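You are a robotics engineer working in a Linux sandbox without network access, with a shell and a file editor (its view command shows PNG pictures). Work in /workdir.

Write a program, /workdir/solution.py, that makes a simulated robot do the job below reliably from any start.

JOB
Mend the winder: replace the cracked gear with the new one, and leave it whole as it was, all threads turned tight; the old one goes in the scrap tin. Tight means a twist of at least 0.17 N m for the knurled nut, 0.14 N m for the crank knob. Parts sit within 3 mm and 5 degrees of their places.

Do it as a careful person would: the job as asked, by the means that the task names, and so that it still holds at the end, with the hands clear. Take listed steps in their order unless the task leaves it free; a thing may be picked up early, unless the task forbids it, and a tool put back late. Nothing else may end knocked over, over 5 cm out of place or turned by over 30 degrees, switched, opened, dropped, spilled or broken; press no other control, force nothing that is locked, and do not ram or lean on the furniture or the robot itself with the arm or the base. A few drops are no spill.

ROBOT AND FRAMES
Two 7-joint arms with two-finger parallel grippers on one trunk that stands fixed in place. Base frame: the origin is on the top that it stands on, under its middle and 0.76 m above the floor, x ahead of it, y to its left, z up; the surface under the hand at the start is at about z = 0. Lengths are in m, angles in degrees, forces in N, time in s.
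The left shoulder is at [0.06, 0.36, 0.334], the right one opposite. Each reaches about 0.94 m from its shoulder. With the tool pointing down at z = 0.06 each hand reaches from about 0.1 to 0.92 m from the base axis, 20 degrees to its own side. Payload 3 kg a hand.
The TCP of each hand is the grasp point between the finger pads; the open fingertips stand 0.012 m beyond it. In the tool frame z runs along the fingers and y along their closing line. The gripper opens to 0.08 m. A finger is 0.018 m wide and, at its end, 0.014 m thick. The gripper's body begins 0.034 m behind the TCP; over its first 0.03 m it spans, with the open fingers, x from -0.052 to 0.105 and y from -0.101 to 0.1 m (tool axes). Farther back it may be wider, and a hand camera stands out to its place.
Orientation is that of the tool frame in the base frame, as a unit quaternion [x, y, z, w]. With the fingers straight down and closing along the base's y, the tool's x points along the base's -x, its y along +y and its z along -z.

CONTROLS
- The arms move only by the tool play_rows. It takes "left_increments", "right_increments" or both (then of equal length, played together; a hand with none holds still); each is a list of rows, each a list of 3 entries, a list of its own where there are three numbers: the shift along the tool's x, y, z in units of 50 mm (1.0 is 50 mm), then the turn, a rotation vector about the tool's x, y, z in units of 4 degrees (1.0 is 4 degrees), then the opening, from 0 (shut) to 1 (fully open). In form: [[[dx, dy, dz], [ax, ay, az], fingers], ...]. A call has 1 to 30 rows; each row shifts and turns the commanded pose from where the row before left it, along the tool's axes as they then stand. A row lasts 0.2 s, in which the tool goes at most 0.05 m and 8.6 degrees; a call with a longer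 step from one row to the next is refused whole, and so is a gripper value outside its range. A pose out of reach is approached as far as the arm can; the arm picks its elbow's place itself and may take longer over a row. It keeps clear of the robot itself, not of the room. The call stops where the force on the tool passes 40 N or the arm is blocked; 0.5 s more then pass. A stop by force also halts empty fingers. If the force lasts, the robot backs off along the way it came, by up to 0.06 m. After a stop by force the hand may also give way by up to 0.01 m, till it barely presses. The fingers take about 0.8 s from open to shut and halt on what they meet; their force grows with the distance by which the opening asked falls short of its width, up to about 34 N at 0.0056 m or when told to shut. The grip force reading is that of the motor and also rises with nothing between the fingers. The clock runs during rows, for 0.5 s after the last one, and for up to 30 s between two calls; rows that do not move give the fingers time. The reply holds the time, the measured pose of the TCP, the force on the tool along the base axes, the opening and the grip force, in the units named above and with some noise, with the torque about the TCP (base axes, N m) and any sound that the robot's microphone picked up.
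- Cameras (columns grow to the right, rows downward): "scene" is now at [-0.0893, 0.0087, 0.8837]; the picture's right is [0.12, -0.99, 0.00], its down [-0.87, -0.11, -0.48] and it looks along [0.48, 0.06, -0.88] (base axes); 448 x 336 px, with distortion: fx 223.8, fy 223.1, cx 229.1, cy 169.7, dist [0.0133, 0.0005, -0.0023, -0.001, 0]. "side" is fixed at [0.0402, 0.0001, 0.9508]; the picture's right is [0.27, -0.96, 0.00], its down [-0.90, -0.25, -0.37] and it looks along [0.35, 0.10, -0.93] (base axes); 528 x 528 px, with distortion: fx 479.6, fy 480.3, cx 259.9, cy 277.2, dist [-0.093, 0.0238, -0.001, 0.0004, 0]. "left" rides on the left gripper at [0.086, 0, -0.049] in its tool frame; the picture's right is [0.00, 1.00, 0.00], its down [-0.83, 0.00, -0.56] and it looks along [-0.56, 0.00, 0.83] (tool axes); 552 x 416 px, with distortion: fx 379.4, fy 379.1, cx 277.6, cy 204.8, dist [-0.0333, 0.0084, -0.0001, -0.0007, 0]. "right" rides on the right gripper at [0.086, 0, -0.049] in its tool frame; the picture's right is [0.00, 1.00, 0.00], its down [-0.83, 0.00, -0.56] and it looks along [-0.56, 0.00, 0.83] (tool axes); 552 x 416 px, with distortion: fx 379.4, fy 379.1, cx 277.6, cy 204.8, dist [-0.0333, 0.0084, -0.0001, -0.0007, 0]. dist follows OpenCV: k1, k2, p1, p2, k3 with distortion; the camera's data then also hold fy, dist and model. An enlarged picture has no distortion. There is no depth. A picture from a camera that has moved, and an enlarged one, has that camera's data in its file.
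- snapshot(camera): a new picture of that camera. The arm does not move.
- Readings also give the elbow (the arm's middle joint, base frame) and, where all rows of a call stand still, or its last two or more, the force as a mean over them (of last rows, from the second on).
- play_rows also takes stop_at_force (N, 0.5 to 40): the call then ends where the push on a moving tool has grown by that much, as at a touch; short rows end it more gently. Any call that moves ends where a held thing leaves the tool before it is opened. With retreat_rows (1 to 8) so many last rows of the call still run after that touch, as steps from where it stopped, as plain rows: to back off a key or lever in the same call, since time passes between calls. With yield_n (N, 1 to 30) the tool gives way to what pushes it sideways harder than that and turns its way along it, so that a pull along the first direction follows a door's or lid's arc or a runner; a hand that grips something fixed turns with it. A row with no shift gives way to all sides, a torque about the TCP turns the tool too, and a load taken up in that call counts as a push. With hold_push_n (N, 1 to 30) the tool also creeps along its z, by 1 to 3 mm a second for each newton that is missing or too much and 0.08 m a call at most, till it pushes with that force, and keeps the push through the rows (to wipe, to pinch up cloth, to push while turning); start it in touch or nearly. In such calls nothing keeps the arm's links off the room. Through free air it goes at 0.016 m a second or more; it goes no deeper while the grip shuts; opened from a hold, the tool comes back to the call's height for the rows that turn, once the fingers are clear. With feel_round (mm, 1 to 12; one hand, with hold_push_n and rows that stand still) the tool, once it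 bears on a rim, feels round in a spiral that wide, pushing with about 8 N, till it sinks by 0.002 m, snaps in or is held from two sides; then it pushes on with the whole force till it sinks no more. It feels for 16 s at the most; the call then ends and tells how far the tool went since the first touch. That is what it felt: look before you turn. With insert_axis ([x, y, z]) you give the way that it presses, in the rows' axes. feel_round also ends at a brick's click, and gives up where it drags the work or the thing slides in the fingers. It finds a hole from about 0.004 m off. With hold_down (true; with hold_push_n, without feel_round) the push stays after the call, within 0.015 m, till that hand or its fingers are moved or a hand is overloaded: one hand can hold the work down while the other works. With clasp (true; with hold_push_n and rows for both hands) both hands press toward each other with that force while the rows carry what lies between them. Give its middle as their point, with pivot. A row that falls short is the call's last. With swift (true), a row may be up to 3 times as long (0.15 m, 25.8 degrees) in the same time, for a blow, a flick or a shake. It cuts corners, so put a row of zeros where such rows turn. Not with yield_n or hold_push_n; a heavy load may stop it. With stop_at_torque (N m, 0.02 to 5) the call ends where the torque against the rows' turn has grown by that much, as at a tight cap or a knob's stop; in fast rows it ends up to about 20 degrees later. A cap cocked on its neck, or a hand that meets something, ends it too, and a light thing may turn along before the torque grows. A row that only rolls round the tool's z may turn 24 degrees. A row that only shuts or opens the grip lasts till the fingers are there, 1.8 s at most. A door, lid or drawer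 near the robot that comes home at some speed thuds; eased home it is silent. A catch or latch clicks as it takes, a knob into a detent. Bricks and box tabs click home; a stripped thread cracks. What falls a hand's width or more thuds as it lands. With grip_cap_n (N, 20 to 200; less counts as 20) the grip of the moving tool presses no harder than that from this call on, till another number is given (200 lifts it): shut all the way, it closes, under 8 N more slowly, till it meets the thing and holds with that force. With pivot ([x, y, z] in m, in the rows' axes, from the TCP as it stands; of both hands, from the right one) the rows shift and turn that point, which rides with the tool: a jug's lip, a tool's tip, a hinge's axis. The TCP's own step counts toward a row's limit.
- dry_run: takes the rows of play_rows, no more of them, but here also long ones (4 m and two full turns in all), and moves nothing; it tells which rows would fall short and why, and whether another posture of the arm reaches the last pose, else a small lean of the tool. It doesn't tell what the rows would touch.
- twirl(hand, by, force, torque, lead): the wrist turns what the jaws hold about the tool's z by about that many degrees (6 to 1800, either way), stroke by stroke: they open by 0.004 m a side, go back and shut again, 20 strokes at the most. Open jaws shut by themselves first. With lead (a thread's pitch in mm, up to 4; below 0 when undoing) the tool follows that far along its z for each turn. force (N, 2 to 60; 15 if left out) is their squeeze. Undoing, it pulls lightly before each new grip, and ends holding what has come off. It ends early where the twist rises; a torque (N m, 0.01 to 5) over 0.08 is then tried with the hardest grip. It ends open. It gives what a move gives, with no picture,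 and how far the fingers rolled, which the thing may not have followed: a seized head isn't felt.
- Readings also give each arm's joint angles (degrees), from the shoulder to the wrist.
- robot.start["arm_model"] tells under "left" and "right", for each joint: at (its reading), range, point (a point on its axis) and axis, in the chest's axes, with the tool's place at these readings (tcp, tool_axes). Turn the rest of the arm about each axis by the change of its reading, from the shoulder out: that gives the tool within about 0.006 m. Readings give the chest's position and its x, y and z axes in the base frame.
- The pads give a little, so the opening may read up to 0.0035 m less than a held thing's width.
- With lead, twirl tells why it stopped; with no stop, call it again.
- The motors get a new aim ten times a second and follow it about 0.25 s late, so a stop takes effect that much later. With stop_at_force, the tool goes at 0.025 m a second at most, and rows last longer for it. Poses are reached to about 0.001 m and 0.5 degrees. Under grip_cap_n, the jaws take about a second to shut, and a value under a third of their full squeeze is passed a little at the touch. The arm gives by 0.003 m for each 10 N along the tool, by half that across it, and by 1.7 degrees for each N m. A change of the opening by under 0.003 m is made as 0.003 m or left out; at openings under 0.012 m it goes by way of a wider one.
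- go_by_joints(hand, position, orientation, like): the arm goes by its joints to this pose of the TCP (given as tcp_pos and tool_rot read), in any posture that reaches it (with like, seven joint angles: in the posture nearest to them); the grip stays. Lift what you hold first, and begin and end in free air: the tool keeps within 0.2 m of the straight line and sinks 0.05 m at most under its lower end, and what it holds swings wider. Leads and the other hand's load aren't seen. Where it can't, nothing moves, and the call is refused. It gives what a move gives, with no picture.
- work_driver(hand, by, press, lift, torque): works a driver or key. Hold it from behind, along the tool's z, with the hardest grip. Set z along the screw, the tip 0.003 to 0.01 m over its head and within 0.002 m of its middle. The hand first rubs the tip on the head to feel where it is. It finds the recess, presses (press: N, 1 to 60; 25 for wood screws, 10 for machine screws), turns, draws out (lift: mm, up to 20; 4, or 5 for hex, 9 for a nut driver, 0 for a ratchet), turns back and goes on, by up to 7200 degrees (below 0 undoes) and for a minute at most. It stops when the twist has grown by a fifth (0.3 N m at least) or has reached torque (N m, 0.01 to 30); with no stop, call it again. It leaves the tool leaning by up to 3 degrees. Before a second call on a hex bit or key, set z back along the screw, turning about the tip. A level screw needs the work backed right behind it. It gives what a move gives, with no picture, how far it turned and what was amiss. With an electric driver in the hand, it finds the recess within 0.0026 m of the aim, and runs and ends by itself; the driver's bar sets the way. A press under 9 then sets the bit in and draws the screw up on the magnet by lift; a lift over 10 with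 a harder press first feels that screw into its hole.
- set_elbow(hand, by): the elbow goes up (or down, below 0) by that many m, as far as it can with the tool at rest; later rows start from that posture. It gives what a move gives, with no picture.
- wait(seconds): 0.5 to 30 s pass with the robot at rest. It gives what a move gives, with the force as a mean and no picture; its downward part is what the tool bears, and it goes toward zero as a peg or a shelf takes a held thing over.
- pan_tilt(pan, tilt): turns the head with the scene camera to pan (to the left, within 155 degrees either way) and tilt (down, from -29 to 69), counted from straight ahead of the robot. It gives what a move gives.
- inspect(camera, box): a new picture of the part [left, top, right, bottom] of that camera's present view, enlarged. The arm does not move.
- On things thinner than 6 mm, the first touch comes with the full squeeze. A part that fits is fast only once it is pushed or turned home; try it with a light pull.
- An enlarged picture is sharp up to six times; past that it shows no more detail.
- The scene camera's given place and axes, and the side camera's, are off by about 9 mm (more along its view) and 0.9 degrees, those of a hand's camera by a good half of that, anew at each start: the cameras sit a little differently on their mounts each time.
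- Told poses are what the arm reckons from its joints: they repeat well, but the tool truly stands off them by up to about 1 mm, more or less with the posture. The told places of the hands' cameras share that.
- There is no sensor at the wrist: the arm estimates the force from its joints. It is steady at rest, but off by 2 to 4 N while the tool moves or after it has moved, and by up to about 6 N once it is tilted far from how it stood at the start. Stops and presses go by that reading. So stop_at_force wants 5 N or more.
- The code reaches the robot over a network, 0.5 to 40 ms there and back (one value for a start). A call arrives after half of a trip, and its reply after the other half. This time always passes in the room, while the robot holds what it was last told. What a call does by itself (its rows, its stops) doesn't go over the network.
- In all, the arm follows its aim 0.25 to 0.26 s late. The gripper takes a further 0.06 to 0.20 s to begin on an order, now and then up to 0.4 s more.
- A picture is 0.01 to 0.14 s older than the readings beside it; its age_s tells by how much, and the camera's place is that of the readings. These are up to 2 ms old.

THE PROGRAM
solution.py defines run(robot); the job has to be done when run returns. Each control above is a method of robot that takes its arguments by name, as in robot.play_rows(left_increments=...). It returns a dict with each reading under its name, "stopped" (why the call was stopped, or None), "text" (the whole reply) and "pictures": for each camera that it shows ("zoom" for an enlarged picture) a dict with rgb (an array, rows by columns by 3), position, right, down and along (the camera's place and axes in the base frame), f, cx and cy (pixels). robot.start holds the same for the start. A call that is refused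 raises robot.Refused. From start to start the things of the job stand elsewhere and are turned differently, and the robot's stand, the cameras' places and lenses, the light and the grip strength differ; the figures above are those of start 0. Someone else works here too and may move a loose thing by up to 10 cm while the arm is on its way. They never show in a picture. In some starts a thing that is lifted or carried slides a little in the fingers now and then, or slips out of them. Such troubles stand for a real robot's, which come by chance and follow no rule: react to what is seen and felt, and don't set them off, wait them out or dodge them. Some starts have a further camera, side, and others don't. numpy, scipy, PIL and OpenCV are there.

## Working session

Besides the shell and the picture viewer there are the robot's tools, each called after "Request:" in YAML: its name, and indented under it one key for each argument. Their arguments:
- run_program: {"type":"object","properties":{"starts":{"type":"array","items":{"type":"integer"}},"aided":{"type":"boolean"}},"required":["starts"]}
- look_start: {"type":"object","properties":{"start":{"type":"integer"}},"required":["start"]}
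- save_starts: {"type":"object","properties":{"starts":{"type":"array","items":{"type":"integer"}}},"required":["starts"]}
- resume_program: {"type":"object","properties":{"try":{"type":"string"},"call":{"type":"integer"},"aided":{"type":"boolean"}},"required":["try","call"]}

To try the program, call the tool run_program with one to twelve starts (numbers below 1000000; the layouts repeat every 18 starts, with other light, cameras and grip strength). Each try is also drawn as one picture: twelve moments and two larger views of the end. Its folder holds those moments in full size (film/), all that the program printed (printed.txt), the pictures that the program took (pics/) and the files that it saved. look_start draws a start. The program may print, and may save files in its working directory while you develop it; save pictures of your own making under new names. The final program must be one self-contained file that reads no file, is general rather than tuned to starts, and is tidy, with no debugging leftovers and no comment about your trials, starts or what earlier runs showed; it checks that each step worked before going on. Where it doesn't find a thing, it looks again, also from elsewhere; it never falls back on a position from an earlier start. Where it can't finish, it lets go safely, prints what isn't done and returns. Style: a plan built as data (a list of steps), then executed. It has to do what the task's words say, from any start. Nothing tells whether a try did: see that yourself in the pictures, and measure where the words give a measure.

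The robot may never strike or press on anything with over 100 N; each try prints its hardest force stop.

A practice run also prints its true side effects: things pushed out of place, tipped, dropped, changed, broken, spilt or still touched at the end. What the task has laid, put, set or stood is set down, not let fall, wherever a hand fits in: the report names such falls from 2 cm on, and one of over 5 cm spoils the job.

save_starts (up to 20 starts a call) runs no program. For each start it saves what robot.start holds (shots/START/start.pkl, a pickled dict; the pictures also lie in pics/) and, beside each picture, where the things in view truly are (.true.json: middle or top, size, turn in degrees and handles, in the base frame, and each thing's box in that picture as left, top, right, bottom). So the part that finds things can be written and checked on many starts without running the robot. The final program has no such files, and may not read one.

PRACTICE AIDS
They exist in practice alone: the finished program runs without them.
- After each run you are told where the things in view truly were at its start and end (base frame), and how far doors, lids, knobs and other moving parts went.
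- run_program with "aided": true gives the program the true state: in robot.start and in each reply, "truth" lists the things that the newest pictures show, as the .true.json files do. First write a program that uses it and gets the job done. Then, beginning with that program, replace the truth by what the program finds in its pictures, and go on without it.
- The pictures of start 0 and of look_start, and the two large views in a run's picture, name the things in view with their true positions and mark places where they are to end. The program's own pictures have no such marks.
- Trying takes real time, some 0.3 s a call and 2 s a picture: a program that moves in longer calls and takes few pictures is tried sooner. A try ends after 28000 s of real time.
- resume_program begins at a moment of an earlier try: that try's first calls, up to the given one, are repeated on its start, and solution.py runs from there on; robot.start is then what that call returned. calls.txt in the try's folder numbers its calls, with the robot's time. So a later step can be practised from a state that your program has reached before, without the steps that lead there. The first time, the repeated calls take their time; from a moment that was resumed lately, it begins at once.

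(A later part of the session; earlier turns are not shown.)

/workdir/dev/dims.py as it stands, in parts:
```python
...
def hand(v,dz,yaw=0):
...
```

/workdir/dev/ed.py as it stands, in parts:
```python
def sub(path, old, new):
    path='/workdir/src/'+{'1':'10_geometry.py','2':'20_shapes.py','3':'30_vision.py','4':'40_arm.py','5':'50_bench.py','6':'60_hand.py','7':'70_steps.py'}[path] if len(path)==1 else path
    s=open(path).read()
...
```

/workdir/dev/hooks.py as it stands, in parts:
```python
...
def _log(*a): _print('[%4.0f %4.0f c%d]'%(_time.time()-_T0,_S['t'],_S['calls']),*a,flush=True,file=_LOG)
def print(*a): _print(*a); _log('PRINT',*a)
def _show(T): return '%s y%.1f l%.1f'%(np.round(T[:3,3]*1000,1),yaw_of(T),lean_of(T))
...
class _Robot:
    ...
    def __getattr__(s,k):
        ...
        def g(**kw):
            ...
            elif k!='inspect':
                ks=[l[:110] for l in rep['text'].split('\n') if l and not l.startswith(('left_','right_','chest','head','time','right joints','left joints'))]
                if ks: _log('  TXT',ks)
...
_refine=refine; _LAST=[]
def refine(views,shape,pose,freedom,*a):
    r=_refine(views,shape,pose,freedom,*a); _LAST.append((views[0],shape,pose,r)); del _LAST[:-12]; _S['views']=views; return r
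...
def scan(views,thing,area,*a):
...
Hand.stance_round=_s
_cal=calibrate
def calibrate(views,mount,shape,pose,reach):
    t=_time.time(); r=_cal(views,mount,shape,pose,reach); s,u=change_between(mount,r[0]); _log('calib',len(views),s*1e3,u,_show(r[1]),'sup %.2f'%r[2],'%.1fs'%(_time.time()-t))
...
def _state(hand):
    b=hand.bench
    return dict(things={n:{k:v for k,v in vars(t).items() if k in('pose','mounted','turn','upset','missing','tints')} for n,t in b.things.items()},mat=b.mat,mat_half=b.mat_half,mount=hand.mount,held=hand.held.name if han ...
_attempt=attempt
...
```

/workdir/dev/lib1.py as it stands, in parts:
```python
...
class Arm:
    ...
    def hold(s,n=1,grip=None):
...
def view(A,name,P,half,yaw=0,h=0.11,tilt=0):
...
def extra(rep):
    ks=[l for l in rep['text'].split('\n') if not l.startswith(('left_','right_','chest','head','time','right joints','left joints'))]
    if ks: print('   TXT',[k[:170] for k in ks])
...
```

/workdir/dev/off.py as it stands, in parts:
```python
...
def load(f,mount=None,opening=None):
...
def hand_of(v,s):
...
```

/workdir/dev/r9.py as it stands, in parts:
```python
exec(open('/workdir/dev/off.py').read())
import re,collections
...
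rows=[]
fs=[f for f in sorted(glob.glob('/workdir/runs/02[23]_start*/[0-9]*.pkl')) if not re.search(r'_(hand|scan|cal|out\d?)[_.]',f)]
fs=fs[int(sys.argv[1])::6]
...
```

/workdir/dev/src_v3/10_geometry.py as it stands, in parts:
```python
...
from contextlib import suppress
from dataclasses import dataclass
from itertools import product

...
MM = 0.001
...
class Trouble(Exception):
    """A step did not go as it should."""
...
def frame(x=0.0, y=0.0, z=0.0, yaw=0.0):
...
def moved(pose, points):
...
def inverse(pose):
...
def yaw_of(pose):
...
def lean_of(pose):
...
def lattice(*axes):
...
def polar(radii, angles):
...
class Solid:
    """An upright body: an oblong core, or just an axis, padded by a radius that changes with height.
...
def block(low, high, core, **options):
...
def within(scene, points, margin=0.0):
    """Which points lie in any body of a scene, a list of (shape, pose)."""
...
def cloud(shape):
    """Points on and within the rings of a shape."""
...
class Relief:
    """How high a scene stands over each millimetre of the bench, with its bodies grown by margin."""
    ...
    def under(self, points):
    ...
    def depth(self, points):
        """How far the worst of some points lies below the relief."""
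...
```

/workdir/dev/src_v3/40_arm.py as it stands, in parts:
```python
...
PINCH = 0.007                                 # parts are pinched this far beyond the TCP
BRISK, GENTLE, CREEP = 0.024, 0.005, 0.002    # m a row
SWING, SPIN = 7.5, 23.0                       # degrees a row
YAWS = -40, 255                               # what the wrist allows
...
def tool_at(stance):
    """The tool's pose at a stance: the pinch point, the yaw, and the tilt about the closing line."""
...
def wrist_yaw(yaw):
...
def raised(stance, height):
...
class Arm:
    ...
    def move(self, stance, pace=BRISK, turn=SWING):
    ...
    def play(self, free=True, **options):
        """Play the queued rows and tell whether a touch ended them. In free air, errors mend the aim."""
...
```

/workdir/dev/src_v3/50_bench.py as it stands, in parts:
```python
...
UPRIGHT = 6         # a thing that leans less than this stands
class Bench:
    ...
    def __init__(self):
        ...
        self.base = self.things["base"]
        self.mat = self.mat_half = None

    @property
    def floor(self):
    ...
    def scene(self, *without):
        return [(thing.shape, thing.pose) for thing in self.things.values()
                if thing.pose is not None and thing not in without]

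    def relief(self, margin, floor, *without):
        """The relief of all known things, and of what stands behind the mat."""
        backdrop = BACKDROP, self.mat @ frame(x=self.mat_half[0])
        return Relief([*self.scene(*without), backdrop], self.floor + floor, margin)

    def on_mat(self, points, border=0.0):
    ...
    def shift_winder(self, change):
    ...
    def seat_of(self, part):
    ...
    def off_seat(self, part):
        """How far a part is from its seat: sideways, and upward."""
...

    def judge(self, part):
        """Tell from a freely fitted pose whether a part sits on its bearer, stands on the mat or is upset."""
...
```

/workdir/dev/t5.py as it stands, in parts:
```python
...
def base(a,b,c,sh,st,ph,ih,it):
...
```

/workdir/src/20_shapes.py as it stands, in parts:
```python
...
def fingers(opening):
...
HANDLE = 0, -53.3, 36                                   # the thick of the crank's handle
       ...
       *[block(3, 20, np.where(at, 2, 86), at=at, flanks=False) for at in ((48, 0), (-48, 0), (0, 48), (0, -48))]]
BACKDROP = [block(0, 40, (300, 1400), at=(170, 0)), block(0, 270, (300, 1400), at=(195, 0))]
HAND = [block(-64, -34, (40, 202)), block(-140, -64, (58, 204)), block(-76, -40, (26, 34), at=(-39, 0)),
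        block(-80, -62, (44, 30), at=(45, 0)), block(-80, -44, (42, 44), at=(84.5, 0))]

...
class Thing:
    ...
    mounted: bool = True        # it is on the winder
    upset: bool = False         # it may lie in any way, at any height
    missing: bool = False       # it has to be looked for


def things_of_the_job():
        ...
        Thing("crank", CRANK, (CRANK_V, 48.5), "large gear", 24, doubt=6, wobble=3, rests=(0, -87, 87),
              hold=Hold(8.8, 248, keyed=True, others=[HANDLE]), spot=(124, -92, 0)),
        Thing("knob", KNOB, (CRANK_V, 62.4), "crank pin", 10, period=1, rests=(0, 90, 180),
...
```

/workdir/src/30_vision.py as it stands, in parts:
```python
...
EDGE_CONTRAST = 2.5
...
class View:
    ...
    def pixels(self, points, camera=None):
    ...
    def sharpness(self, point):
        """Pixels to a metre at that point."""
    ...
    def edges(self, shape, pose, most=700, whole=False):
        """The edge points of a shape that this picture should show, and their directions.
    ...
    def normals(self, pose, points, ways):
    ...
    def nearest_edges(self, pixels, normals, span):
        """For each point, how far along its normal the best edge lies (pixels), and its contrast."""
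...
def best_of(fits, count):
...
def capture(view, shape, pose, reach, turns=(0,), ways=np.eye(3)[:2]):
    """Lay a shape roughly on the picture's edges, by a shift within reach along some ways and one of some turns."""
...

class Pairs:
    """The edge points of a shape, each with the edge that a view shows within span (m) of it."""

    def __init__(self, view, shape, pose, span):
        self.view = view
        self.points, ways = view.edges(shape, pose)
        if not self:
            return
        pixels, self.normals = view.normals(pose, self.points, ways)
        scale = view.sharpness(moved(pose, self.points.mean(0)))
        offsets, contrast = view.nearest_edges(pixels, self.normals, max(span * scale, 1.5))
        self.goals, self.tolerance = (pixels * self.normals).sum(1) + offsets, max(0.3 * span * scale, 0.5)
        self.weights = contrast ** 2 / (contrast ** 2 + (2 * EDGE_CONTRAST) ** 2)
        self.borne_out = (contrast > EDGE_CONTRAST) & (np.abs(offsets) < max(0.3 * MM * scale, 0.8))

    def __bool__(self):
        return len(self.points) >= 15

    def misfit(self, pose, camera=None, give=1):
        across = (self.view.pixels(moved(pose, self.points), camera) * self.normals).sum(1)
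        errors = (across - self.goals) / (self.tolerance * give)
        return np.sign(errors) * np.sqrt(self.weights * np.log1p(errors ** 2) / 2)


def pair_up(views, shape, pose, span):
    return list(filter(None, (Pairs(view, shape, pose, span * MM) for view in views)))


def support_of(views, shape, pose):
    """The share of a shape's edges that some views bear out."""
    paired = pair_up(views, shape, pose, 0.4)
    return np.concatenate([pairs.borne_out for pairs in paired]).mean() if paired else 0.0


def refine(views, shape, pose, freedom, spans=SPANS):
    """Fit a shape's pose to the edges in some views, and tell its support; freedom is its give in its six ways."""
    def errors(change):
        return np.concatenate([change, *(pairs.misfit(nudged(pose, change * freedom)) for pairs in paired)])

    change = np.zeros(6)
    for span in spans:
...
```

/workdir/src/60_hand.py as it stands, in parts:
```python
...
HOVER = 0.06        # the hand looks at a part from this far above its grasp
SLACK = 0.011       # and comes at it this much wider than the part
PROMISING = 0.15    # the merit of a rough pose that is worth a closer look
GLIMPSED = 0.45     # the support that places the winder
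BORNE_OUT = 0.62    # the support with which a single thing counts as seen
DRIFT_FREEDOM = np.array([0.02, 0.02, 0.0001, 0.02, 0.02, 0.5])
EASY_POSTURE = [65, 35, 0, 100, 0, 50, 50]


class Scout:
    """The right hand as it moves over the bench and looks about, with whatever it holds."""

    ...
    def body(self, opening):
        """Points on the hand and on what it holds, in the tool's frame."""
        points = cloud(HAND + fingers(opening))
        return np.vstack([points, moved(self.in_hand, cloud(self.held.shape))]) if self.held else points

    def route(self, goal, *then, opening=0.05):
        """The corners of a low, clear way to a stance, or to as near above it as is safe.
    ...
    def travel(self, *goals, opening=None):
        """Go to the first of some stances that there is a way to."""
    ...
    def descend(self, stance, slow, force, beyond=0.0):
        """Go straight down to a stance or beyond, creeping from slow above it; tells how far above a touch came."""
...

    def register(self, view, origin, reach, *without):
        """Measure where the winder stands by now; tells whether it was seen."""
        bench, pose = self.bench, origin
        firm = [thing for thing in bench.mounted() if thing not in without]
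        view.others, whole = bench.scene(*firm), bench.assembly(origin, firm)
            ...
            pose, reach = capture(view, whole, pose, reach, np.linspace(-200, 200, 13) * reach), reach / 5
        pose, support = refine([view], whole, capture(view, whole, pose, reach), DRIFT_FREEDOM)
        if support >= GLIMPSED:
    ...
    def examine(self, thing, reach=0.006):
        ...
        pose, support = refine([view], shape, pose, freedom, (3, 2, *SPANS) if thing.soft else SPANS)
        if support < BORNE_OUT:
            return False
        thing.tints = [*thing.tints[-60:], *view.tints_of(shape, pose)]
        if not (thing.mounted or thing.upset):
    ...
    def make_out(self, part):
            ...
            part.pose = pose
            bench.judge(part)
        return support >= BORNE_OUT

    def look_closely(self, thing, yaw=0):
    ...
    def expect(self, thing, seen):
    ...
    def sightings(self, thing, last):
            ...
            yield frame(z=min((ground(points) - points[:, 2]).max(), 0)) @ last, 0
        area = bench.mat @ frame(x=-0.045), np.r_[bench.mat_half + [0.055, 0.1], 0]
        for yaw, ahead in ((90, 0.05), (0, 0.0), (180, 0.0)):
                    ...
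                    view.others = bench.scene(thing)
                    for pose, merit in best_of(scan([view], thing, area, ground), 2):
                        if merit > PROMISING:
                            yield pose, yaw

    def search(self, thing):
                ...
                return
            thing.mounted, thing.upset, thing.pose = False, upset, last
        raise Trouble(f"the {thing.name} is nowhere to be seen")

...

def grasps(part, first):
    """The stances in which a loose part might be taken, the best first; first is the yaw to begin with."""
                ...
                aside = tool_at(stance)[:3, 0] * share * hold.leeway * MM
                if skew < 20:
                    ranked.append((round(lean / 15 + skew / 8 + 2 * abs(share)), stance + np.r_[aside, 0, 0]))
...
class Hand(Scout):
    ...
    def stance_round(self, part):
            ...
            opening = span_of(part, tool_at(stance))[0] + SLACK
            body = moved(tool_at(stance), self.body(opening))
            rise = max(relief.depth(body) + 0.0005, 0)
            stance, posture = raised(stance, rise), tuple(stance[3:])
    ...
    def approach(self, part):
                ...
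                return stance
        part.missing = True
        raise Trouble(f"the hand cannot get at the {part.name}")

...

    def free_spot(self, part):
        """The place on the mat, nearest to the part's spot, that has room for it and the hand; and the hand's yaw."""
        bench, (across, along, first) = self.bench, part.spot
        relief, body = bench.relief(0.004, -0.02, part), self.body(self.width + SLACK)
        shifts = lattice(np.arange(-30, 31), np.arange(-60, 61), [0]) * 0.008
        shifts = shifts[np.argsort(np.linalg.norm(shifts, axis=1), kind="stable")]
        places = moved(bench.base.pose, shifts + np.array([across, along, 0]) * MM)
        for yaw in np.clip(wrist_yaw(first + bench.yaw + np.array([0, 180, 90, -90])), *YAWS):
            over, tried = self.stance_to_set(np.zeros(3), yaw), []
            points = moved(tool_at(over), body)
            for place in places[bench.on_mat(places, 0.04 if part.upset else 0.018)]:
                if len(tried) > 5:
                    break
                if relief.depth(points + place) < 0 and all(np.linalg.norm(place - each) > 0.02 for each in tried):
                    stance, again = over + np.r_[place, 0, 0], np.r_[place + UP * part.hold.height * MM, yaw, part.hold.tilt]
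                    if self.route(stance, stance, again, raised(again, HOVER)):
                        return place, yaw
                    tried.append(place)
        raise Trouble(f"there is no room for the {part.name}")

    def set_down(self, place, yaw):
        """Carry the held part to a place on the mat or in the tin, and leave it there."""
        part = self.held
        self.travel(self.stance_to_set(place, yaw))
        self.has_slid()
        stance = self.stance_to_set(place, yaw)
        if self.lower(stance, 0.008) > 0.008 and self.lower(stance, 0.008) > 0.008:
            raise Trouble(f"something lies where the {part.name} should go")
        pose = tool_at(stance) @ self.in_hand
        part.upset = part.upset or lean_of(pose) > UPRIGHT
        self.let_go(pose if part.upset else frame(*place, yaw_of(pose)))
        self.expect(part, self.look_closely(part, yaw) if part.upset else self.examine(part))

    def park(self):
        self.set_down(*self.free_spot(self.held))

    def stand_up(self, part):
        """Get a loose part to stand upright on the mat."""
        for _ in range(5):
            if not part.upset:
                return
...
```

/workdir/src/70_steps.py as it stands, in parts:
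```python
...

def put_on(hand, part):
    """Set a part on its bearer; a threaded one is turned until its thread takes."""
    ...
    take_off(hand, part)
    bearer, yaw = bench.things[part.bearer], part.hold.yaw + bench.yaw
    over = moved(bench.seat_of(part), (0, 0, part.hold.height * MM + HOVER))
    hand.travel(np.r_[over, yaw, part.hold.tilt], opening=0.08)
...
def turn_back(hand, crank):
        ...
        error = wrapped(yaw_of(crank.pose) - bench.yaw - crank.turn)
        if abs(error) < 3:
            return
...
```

```bash
cd /workdir && cat > /tmp/e4.py <<'EOF'
exec(open('/workdir/dev/ed.py').read())
def between(path,a,b,new):
    path='/workdir/src/'+path; s=open(path).read(); i=s.index(a); j=s.index(b,i) if b else len(s); open(path,'w').write(s[:i]+new+s[j:])
sub('1','from dataclasses import dataclass\n','from dataclasses import dataclass, replace\n')
# shapes
sub('2','BACKDROP = [block(0, 40, (300, 1400), at=(170, 0)), block(0, 270, (300, 1400), at=(195, 0))]',
        'BACKDROP = [block(0, height, (300, 1400), at=(150 + gap, 0)) for gap, height in ((18, 45), (42, 95), (75, 270))]')
sub('2','block(-80, -44, (42, 44), at=(84.5, 0))]','''block(-80, -44, (42, 44), at=(84.5, 0)),
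        Solid((-165, 50), (-103, 50), core=(70, 0)), Solid((-270, 75), (-165, 75))]''')
sub('2','others=[HANDLE])','others=[HANDLE, (0, -33, 6.5)])')
sub('2','''    missing: bool = False ''','''    hemmed_in: bool = False     # it could not be taken where it lies
    missing: bool = False ''')
sub('2','# it may lie in any way, at any height','# it is astray, and may lie in any way, at any height')
# vision
between('30_vision.py','class Pairs:','def refine(','''class Pairs:
    """The edge points of a shape, each with the edge that a view shows within span (m) of it."""

    def __init__(self, view, shape, pose, span):
        self.view = view
        self.points, ways = view.edges(shape, pose)
        if not self:
            return
        self.pixels, self.normals = view.normals(pose, self.points, ways)
        self.scale = view.sharpness(moved(pose, self.points.mean(0)))
        self.span = max(span * self.scale, 1.5)
        self.offsets, self.contrast = view.nearest_edges(self.pixels, self.normals, self.span)

    def __bool__(self):
        return len(self.points) >= 15

    def misfit(self, pose, camera=None, give=1):
        across = ((self.view.pixels(moved(pose, self.points), camera) - self.pixels) * self.normals).sum(1)
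        errors = (across - self.offsets) / (max(0.3 * self.span, 0.5) * give)
        weights = self.contrast ** 2 / (self.contrast ** 2 + (2 * EDGE_CONTRAST) ** 2)
        return np.sign(errors) * np.sqrt(weights * np.log1p(errors ** 2) / 2)

    def borne_out(self):
        """Which points lie on an edge that stands out from the grain to either side."""
        grain = np.median([self.view.nearest_edges(self.pixels + self.normals * self.scale * aside * MM, self.normals,
                                                   self.span)[1] for aside in (-3, -2, 2, 3)])
        close = np.abs(self.offsets) < max(0.3 * MM * self.scale, 0.8)
        return close & (self.contrast > max(EDGE_CONTRAST, 2 * grain))


def pair_up(views, shape, pose, span):
    return list(filter(None, (Pairs(view, shape, pose, span * MM) for view in views)))


def support_of(views, shape, pose):
    """The share of a shape's edges that some views bear out."""
    paired = pair_up(views, shape, pose, 0.4)
    return np.concatenate([pairs.borne_out() for pairs in paired]).mean() if paired else 0.0


''')
# bench
sub('5','''        return [(thing.shape, thing.pose) for thing in self.things.values()
                if thing.pose is not None and thing not in without]
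''','''        left_out = [thing.name for thing in without if thing]
        return [(thing.shape, thing.pose) for thing in self.things.values()
                if thing.pose is not None and thing.name not in left_out]

    def backdrop(self):
        """The room that the things behind the mat may take up."""
        return BACKDROP, self.mat @ frame(x=self.mat_half[0])
''')
sub('5','''        """The relief of all known things, and of what stands behind the mat."""
        backdrop = BACKDROP, self.mat @ frame(x=self.mat_half[0])
        return Relief([*self.scene(*without), backdrop], self.floor + floor, margin)
''','''        return Relief([*self.scene(*without), self.backdrop()], self.floor + floor, margin)
''')
sub('5','''        self.mat = self.mat_half = None
''','''        self.mat = self.mat_half = None
        self.shunned = []       # places where something unseen is in the way
''')
between('50_bench.py','    def judge(',None,'''    def settle_on_bearer(self, part):
        """If a freely fitted part turns out to sit on its bearer, take it so."""
        sideways, upward = self.off_seat(part)
        if lean_of(part.pose) < UPRIGHT and sideways < 0.003 and -0.003 < upward < (0.009 if part.thread else 0.003):
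            part.pose = frame(*part.pose[:2, 3], self.seat_of(part)[2, 3], yaw_of(part.pose))
            part.mounted, part.upset = True, False

    def settle_on_mat(self, part):
        """If a freely fitted part turns out to stand on the mat, take it so."""
        if lean_of(part.pose) < UPRIGHT and abs(part.pose[2, 3] - self.floor) < 0.003:
            part.pose, part.upset = frame(*part.pose[:2, 3], self.floor, yaw_of(part.pose)), False
''')
# scout
sub('6','''GLIMPSED = 0.45     # the support that places the winder
BORNE_OUT = 0.62    # the support with which a single thing counts as seen
DRIFT_FREEDOM = np.array([0.02, 0.02, 0.0001, 0.02, 0.02, 0.5])
''','''GLIMPSED = 0.38     # the support with which the winder, or a thing with faint edges, counts as seen
BORNE_OUT = 0.5     # and that for any other thing
''')
sub('6','''        points = cloud(HAND + fingers(opening))
        return np.vstack([points, moved(self.in_hand, cloud(self.held.shape))]) if self.held else points
''','''        points = hand_points(opening)
        return np.vstack([points, moved(self.in_hand, cloud(self.held.shape))]) if self.held else points
''')
sub('6','''class Scout:
''','''def hand_points(opening):
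    return cloud(HAND + fingers(opening))


class Scout:
''')
sub('6','''        """Measure where the winder stands by now; tells whether it was seen."""
        bench, pose = self.bench, origin
''','''        """Measure where the winder stands by now, and from afar how it is turned; tells whether it was seen."""
        bench, pose = self.bench, origin
        freedom = np.array([0.02, 0.02, 0.0001, 0.02, 0.02, 0.5 if reach > 0.012 else 0.02])
''')
sub('6','capture(view, whole, pose, reach), DRIFT_FREEDOM)','capture(view, whole, pose, reach), freedom)')
sub('6','''        if support < BORNE_OUT:
            return False
''','''        if support < (GLIMPSED if thing.soft else BORNE_OUT):
            return False
''')
sub('6','            bench.judge(part)\n','            bench.settle_on_bearer(part)\n')
sub('6','bench.mat @ frame(x=-0.045), np.r_[bench.mat_half + [0.055, 0.1], 0]','bench.mat @ frame(x=-0.04), np.r_[bench.mat_half + [0.06, 0.1], 0]')
sub('6','''                    for pose, merit in best_of(scan([view], thing, area, ground), 2):
                        if merit > PROMISING:
                            yield pose, yaw
''','''                    found = [(pose, merit) for pose, merit in scan([view], thing, area, ground) if merit > PROMISING
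                             and within([bench.backdrop()], moved(pose, cloud(thing.shape))).mean() < 0.05]
                    yield from ((pose, yaw) for pose, _ in best_of(found, 2))
''')
sub('6','            thing.mounted, thing.upset, thing.pose = False, upset, last\n','            thing.pose = last\n')
# handling
sub('6','                if skew < 20:','                if skew < 30:')
sub('6','''def grasps(part, first):''','''def top_of(part, point):
    """The height of a part's top round a point."""
    column = point + lattice([-6, 0, 6], [-6, 0, 6], np.arange(-20, 60)) * MM
    return column[within([(part.shape, part.pose)], column), 2].max(initial=point[2])


def grasps(part, first):''')
sub('6','''            body = moved(tool_at(stance), self.body(opening))
''','''            body = moved(tool_at(stance), hand_points(opening))
''')
sub('6','''        part.missing = True
        raise Trouble(f"the hand cannot get at''','''        part.upset = not part.mounted
        raise Trouble(f"the hand cannot get at''')
between('60_hand.py','    def free_spot(',None,'''    def free_spot(self, part):
        """The place on the mat, nearest to the part's spot, to leave it and take it again; and the hand's yaw."""
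        bench, (across, along, first) = self.bench, part.spot
        relief, body = bench.relief(0.004, -0.02, part), self.body(self.width + SLACK)
        shifts = lattice(np.arange(-30, 31), np.arange(-60, 61), [0]) * 0.008
        shifts = shifts[np.argsort(np.linalg.norm(shifts, axis=1), kind="stable")]
        places = moved(bench.base.pose, shifts + np.array([across, along, 0]) * MM)
        places = places[bench.on_mat(places, 0.04 if part.upset else 0.018)]
        for shunned in bench.shunned:
            places = places[np.linalg.norm(places - shunned, axis=1) > 0.045]
        for yaw in np.clip(wrist_yaw(first + bench.yaw + np.array([0, 180, 90, -90])), *YAWS):
            over, tried = self.stance_to_set(np.zeros(3), yaw), []
            points, turn = moved(tool_at(over), body), yaw_of(tool_at(over) @ self.in_hand)
            for place in places:
                if len(tried) > 7:
                    break
                if relief.depth(points + place) < 0 and all(np.linalg.norm(place - each) > 0.02 for each in tried):
                    stance, left = over + np.r_[place, 0, 0], replace(part, pose=frame(*place, turn), upset=False)
                    if self.route(stance, stance) and self.stance_round(left) is not None:
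                        return place, yaw
                    tried.append(place)
        raise Trouble(f"there is no room for the {part.name}")

    def set_down(self, place, yaw):
        """Carry the held part to a place on the mat or in the tin, and leave it there."""
        part = self.held
        self.travel(self.stance_to_set(place, yaw))
        self.has_slid()
        stance = self.stance_to_set(place, yaw)
        if self.lower(stance, 0.008) > 0.008 and self.lower(stance, 0.008) > 0.008:
            self.bench.shunned.append(place)
            raise Trouble(f"something is in the way where the {part.name} should go")
        pose = tool_at(stance) @ self.in_hand
        part.upset = part.upset or lean_of(pose) > UPRIGHT
        self.let_go(pose if part.upset else frame(*place, yaw_of(pose)))
        if part.upset:
            self.expect(part, self.make_out(part))
            self.bench.settle_on_mat(part)
        else:
            self.expect(part, self.examine(part))

    def park(self):
        self.set_down(*self.free_spot(self.held))

    def way_out(self, part):
        """A free shift along the ground into the open, if possible to where a part can be taken."""
        bench, points = self.bench, moved(part.pose, cloud(part.shape))
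        close, wide = (bench.relief(margin, -0.02, part) for margin in (0, 0.025))

        def crowding(relief, shift):
            return np.mean(relief.under(points + shift) > points[:, 2] + 0.002)

        shifts = [np.r_[polar(reach, angle), 0] for reach in (0.02, 0.04) for angle in range(0, 360, 30)]
        shifts.sort(key=lambda shift: (max(crowding(close, shift * share) for share in (0, 0.3, 0.6, 1)),
                                       crowding(wide, shift) + np.mean(~bench.on_mat(points + shift))))
        return next((shift for shift in shifts[:10]
                     if self.stance_round(replace(part, pose=frame(*shift) @ part.pose)) is not None), shifts[0])

    def drag(self, part):
        """Draw a part that is hemmed in toward the open, with the shut fingertips pressed on its top."""
        arm, part.hemmed_in = self.arm, False
        relief, shift = self.bench.relief(0.002, -0.02, part), np.r_[self.way_out(part), 0, 0]
        for stance in np.array(list(dict.fromkeys(tuple(each[:4]) for each in grasps(part, 0)))):
            start = np.r_[stance[:2], top_of(part, stance[:3]) + FINGERTIP, stance[3], 0]
            bodies = [moved(tool_at(each), hand_points(0)) for each in (start, start + shift / 2, start + shift)]
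            if max(map(relief.depth, bodies)) < -0.002 and self.route(start, start, start + shift, opening=0.002):
                self.travel(start, opening=0.002)
                self.descend(start, 0.006, 6, 0.006)
                arm.move(raised(arm.stance, -0.0025), CREEP).move(arm.stance + shift, 0.003).play(stop_at_force=25)
                arm.move(raised(arm.stance, HOVER)).play()
                part.pose = frame(*shift[:3]) @ part.pose
                self.expect(part, self.make_out(part))
                return
        raise Trouble(f"the hand cannot reach the top of the {part.name}")

    def stand_up(self, part):
        """Get a loose part to stand upright at a good place on the mat."""
        for _ in range(6):
            if not part.upset:
                return
            if part.hemmed_in or self.stance_round(part) is None:
                self.drag(part)
                continue
            part.hemmed_in = True
            self.pick(part)
            self.lift()
            part.hemmed_in = False
            self.park()
        raise Trouble(f"the {part.name} does not stand up")
''')
sub('4','''BRISK, GENTLE''','''FINGERTIP = 0.005                             # and the fingers end this far beyond that
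BRISK, GENTLE''')
# steps
sub('7','''def put_on(hand, part):''','''def align_winder(hand):
    """Measure how the winder is turned, from where its two studs stand."""
    bench, ends = hand.bench, []
    for stud in (bench.things["left stud"], bench.things["right stud"]):
        hand.expect(stud, hand.look_closely(stud))
        ends.append(stud.pose[:2, 3].copy())
    across, along = ends[0] - ends[1]
    pose = frame(*np.mean(ends, 0), bench.floor, np.degrees(np.arctan2(-across, along)))
    bench.shift_winder(pose @ inverse(bench.base.pose))


def put_on(hand, part):''')
sub('7','''    bearer, yaw = bench.things[part.bearer], part.hold.yaw + bench.yaw
    over =''','''    bearer = bench.things[part.bearer]
    if bearer is bench.base:
        align_winder(hand)
    yaw = part.hold.yaw + bench.yaw
    over =''')
sub('7','if abs(error) < 3:','if abs(error) < 2:')
H='/workdir/dev/hooks.py'
sub(H,"'upset','missing','tints')","'upset','missing','tints','hemmed_in')")
sub(H,"_cal=calibrate\n",'''_wo=Hand.way_out
def _w(self,part):
    t=_time.time(); r=_wo(self,part); _log('WAY OUT',part.name,r*1e3,'%.1fs'%(_time.time()-t)); return r
Hand.way_out=_w
_aw=align_winder
def align_winder(hand):
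    b=hand.bench.base.pose; _aw(hand); _log('ALIGN',_show(b),'->',_show(hand.bench.base.pose))
_cal=calibrate
''')
sub(H,"if not l.startswith" if False else "('left_','right_','chest','head','time',","('stops so far','left_','right_','chest','head','time',")
EOF
python3 /tmp/e4.py && dev/build.sh && cat > dev/r10.py <<'EOF'
exec(open('/workdir/dev/off.py').read())
# replay examines with the present code
import re,collections
R=collections.defaultdict(list); _r=refine; L=[]
def refine(*a): r=_r(*a); L.append(r[1]); return r
fs=[f for f in sorted(glob.glob('/workdir/runs/%s_start*/[0-9]*.pkl'%sys.argv[1])) if not re.search(r'_(hand|scan|cal|out\d?)[_.]',f)]
for f in fs[int(sys.argv[2])::int(sys.argv[3])]:
    name=f.split('/')[-1][4:-4].replace('_',' ')
    v,d=load(f); h=hand_of(v,d['before']); t=h.bench.things[name]; del L[:]
    ok=h.examine(t,0.012 if name=='tin' else 0.006); old=d['state']['things'][name]['pose']; dd=np.linalg.norm(t.pose[:3,3]-old[:3,3])*1e3
    R[name].append(L[-1])
    if len(L)>1: R['register'].append(L[0])
    if not ok or dd>0.6 or min(L)<0.5: print(f[14:],ok,np.array(L),'old %.2f'%d['fits'][-1][1][1],'d %.1f'%dd)
for n,a in R.items(): print(n,len(a),np.sort(a)[:4],end='; ')
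EOF
(python3 dev/r10.py '02[23]' 0 4 > /tmp/a0 & python3 dev/r10.py '02[23]' 1 4 > /tmp/a1; wait); cat /tmp/a0 /tmp/a1
```

```text
1946 solution.py
022_start7/013_new_gear.pkl False [0.32] old 0.51 d 0.0
023_start1/055_base.pkl True [0.49] old 0.54 d 0.2
023_start11/035_right_nut.pkl False [0.07] old 0.74 d 2.2
023_start11/040_right_nut.pkl False [0.03] old 0.72 d 1.2
023_start5/053_new_gear.pkl False [0.18] old 0.74 d 0.7
023_start7/067_base.pkl True [0.48] old 0.57 d 0.1
tin 4 [0.65 0.83 0.85 0.89]; knob 12 [0.67 0.77 0.79 0.84]; register 57 [0.52 0.54 0.57 0.58]; right nut 14 [0.03 0.07 0.64 0.92]; plate 7 [0.78 0.95 0.97 0.97]; cracked gear 9 [0.82 0.84 0.85 0.86]; base 8 [0.48 0.49 0.57 0.62]; left nut 13 [0.86 0.88 0.93 0.95]; right stud 2 [0.98 1.  ]; cone 13 [0.82 0.83 0.86 0.88]; crank 11 [0.87 0.93 0.93 0.93]; new gear 12 [0.18 0.32 0.93 0.93]; left stud 4 [0.92 0.96 0.98 1.  ]; idler pin 3 [0.82 0.87 0.89]; large gear 3 [0.78 0.85 0.86]; small gear 1 [0.6]; 022_start14/034_plate.pkl True [0.49 0.96] old 0.98 d 0.0
023_start0/054_plate.pkl True [0.44 0.99] old 0.99 d 0.0
023_start1/065_plate.pkl True [0.38 0.94] old 0.94 d 0.0
023_start11/036_right_nut.pkl False [0.08] old 0.74 d 2.8
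023_start11/041_right_nut.pkl False [0.03] old 0.66 d 1.8
023_start3/033_plate.pkl True [0.47 0.97] old 0.96 d 0.0
023_start5/045_new_gear.pkl False [0.07] old 0.66 d 8.2
023_start5/049_new_gear.pkl False [0.08] old 0.61 d 0.0
023_start7/044_cracked_gear.pkl True [0.46 0.84] old 0.89 d 0.0
023_start7/061_base.pkl True [0.45] old 0.52 d 0.2
023_start7/069_base.pkl True [0.49] old 0.56 d 0.0
new gear 7 [0.07 0.08 0.93 0.94]; knob 12 [0.75 0.77 0.79 0.8 ]; right nut 16 [0.03 0.08 0.96 0.96]; plate 14 [0.88 0.89 0.93 0.94]; idler pin 5 [0.75 0.85 0.86 0.87]; register 63 [0.38 0.44 0.46 0.47]; left nut 10 [0.89 0.96 0.97 0.98]; tin 8 [0.64 0.74 0.76 0.79]; cracked gear 6 [0.83 0.84 0.84 0.86]; base 5 [0.45 0.49 0.7  0.73]; right stud 4 [0.98 1.   1.   1.  ]; crank pin 4 [0.85 0.87 0.87 1.  ]; crank 13 [0.94 0.94 0.95 0.97]; cone 10 [0.79 0.81 0.88 0.9 ]; left stud 2 [0.96 0.98]; 
```

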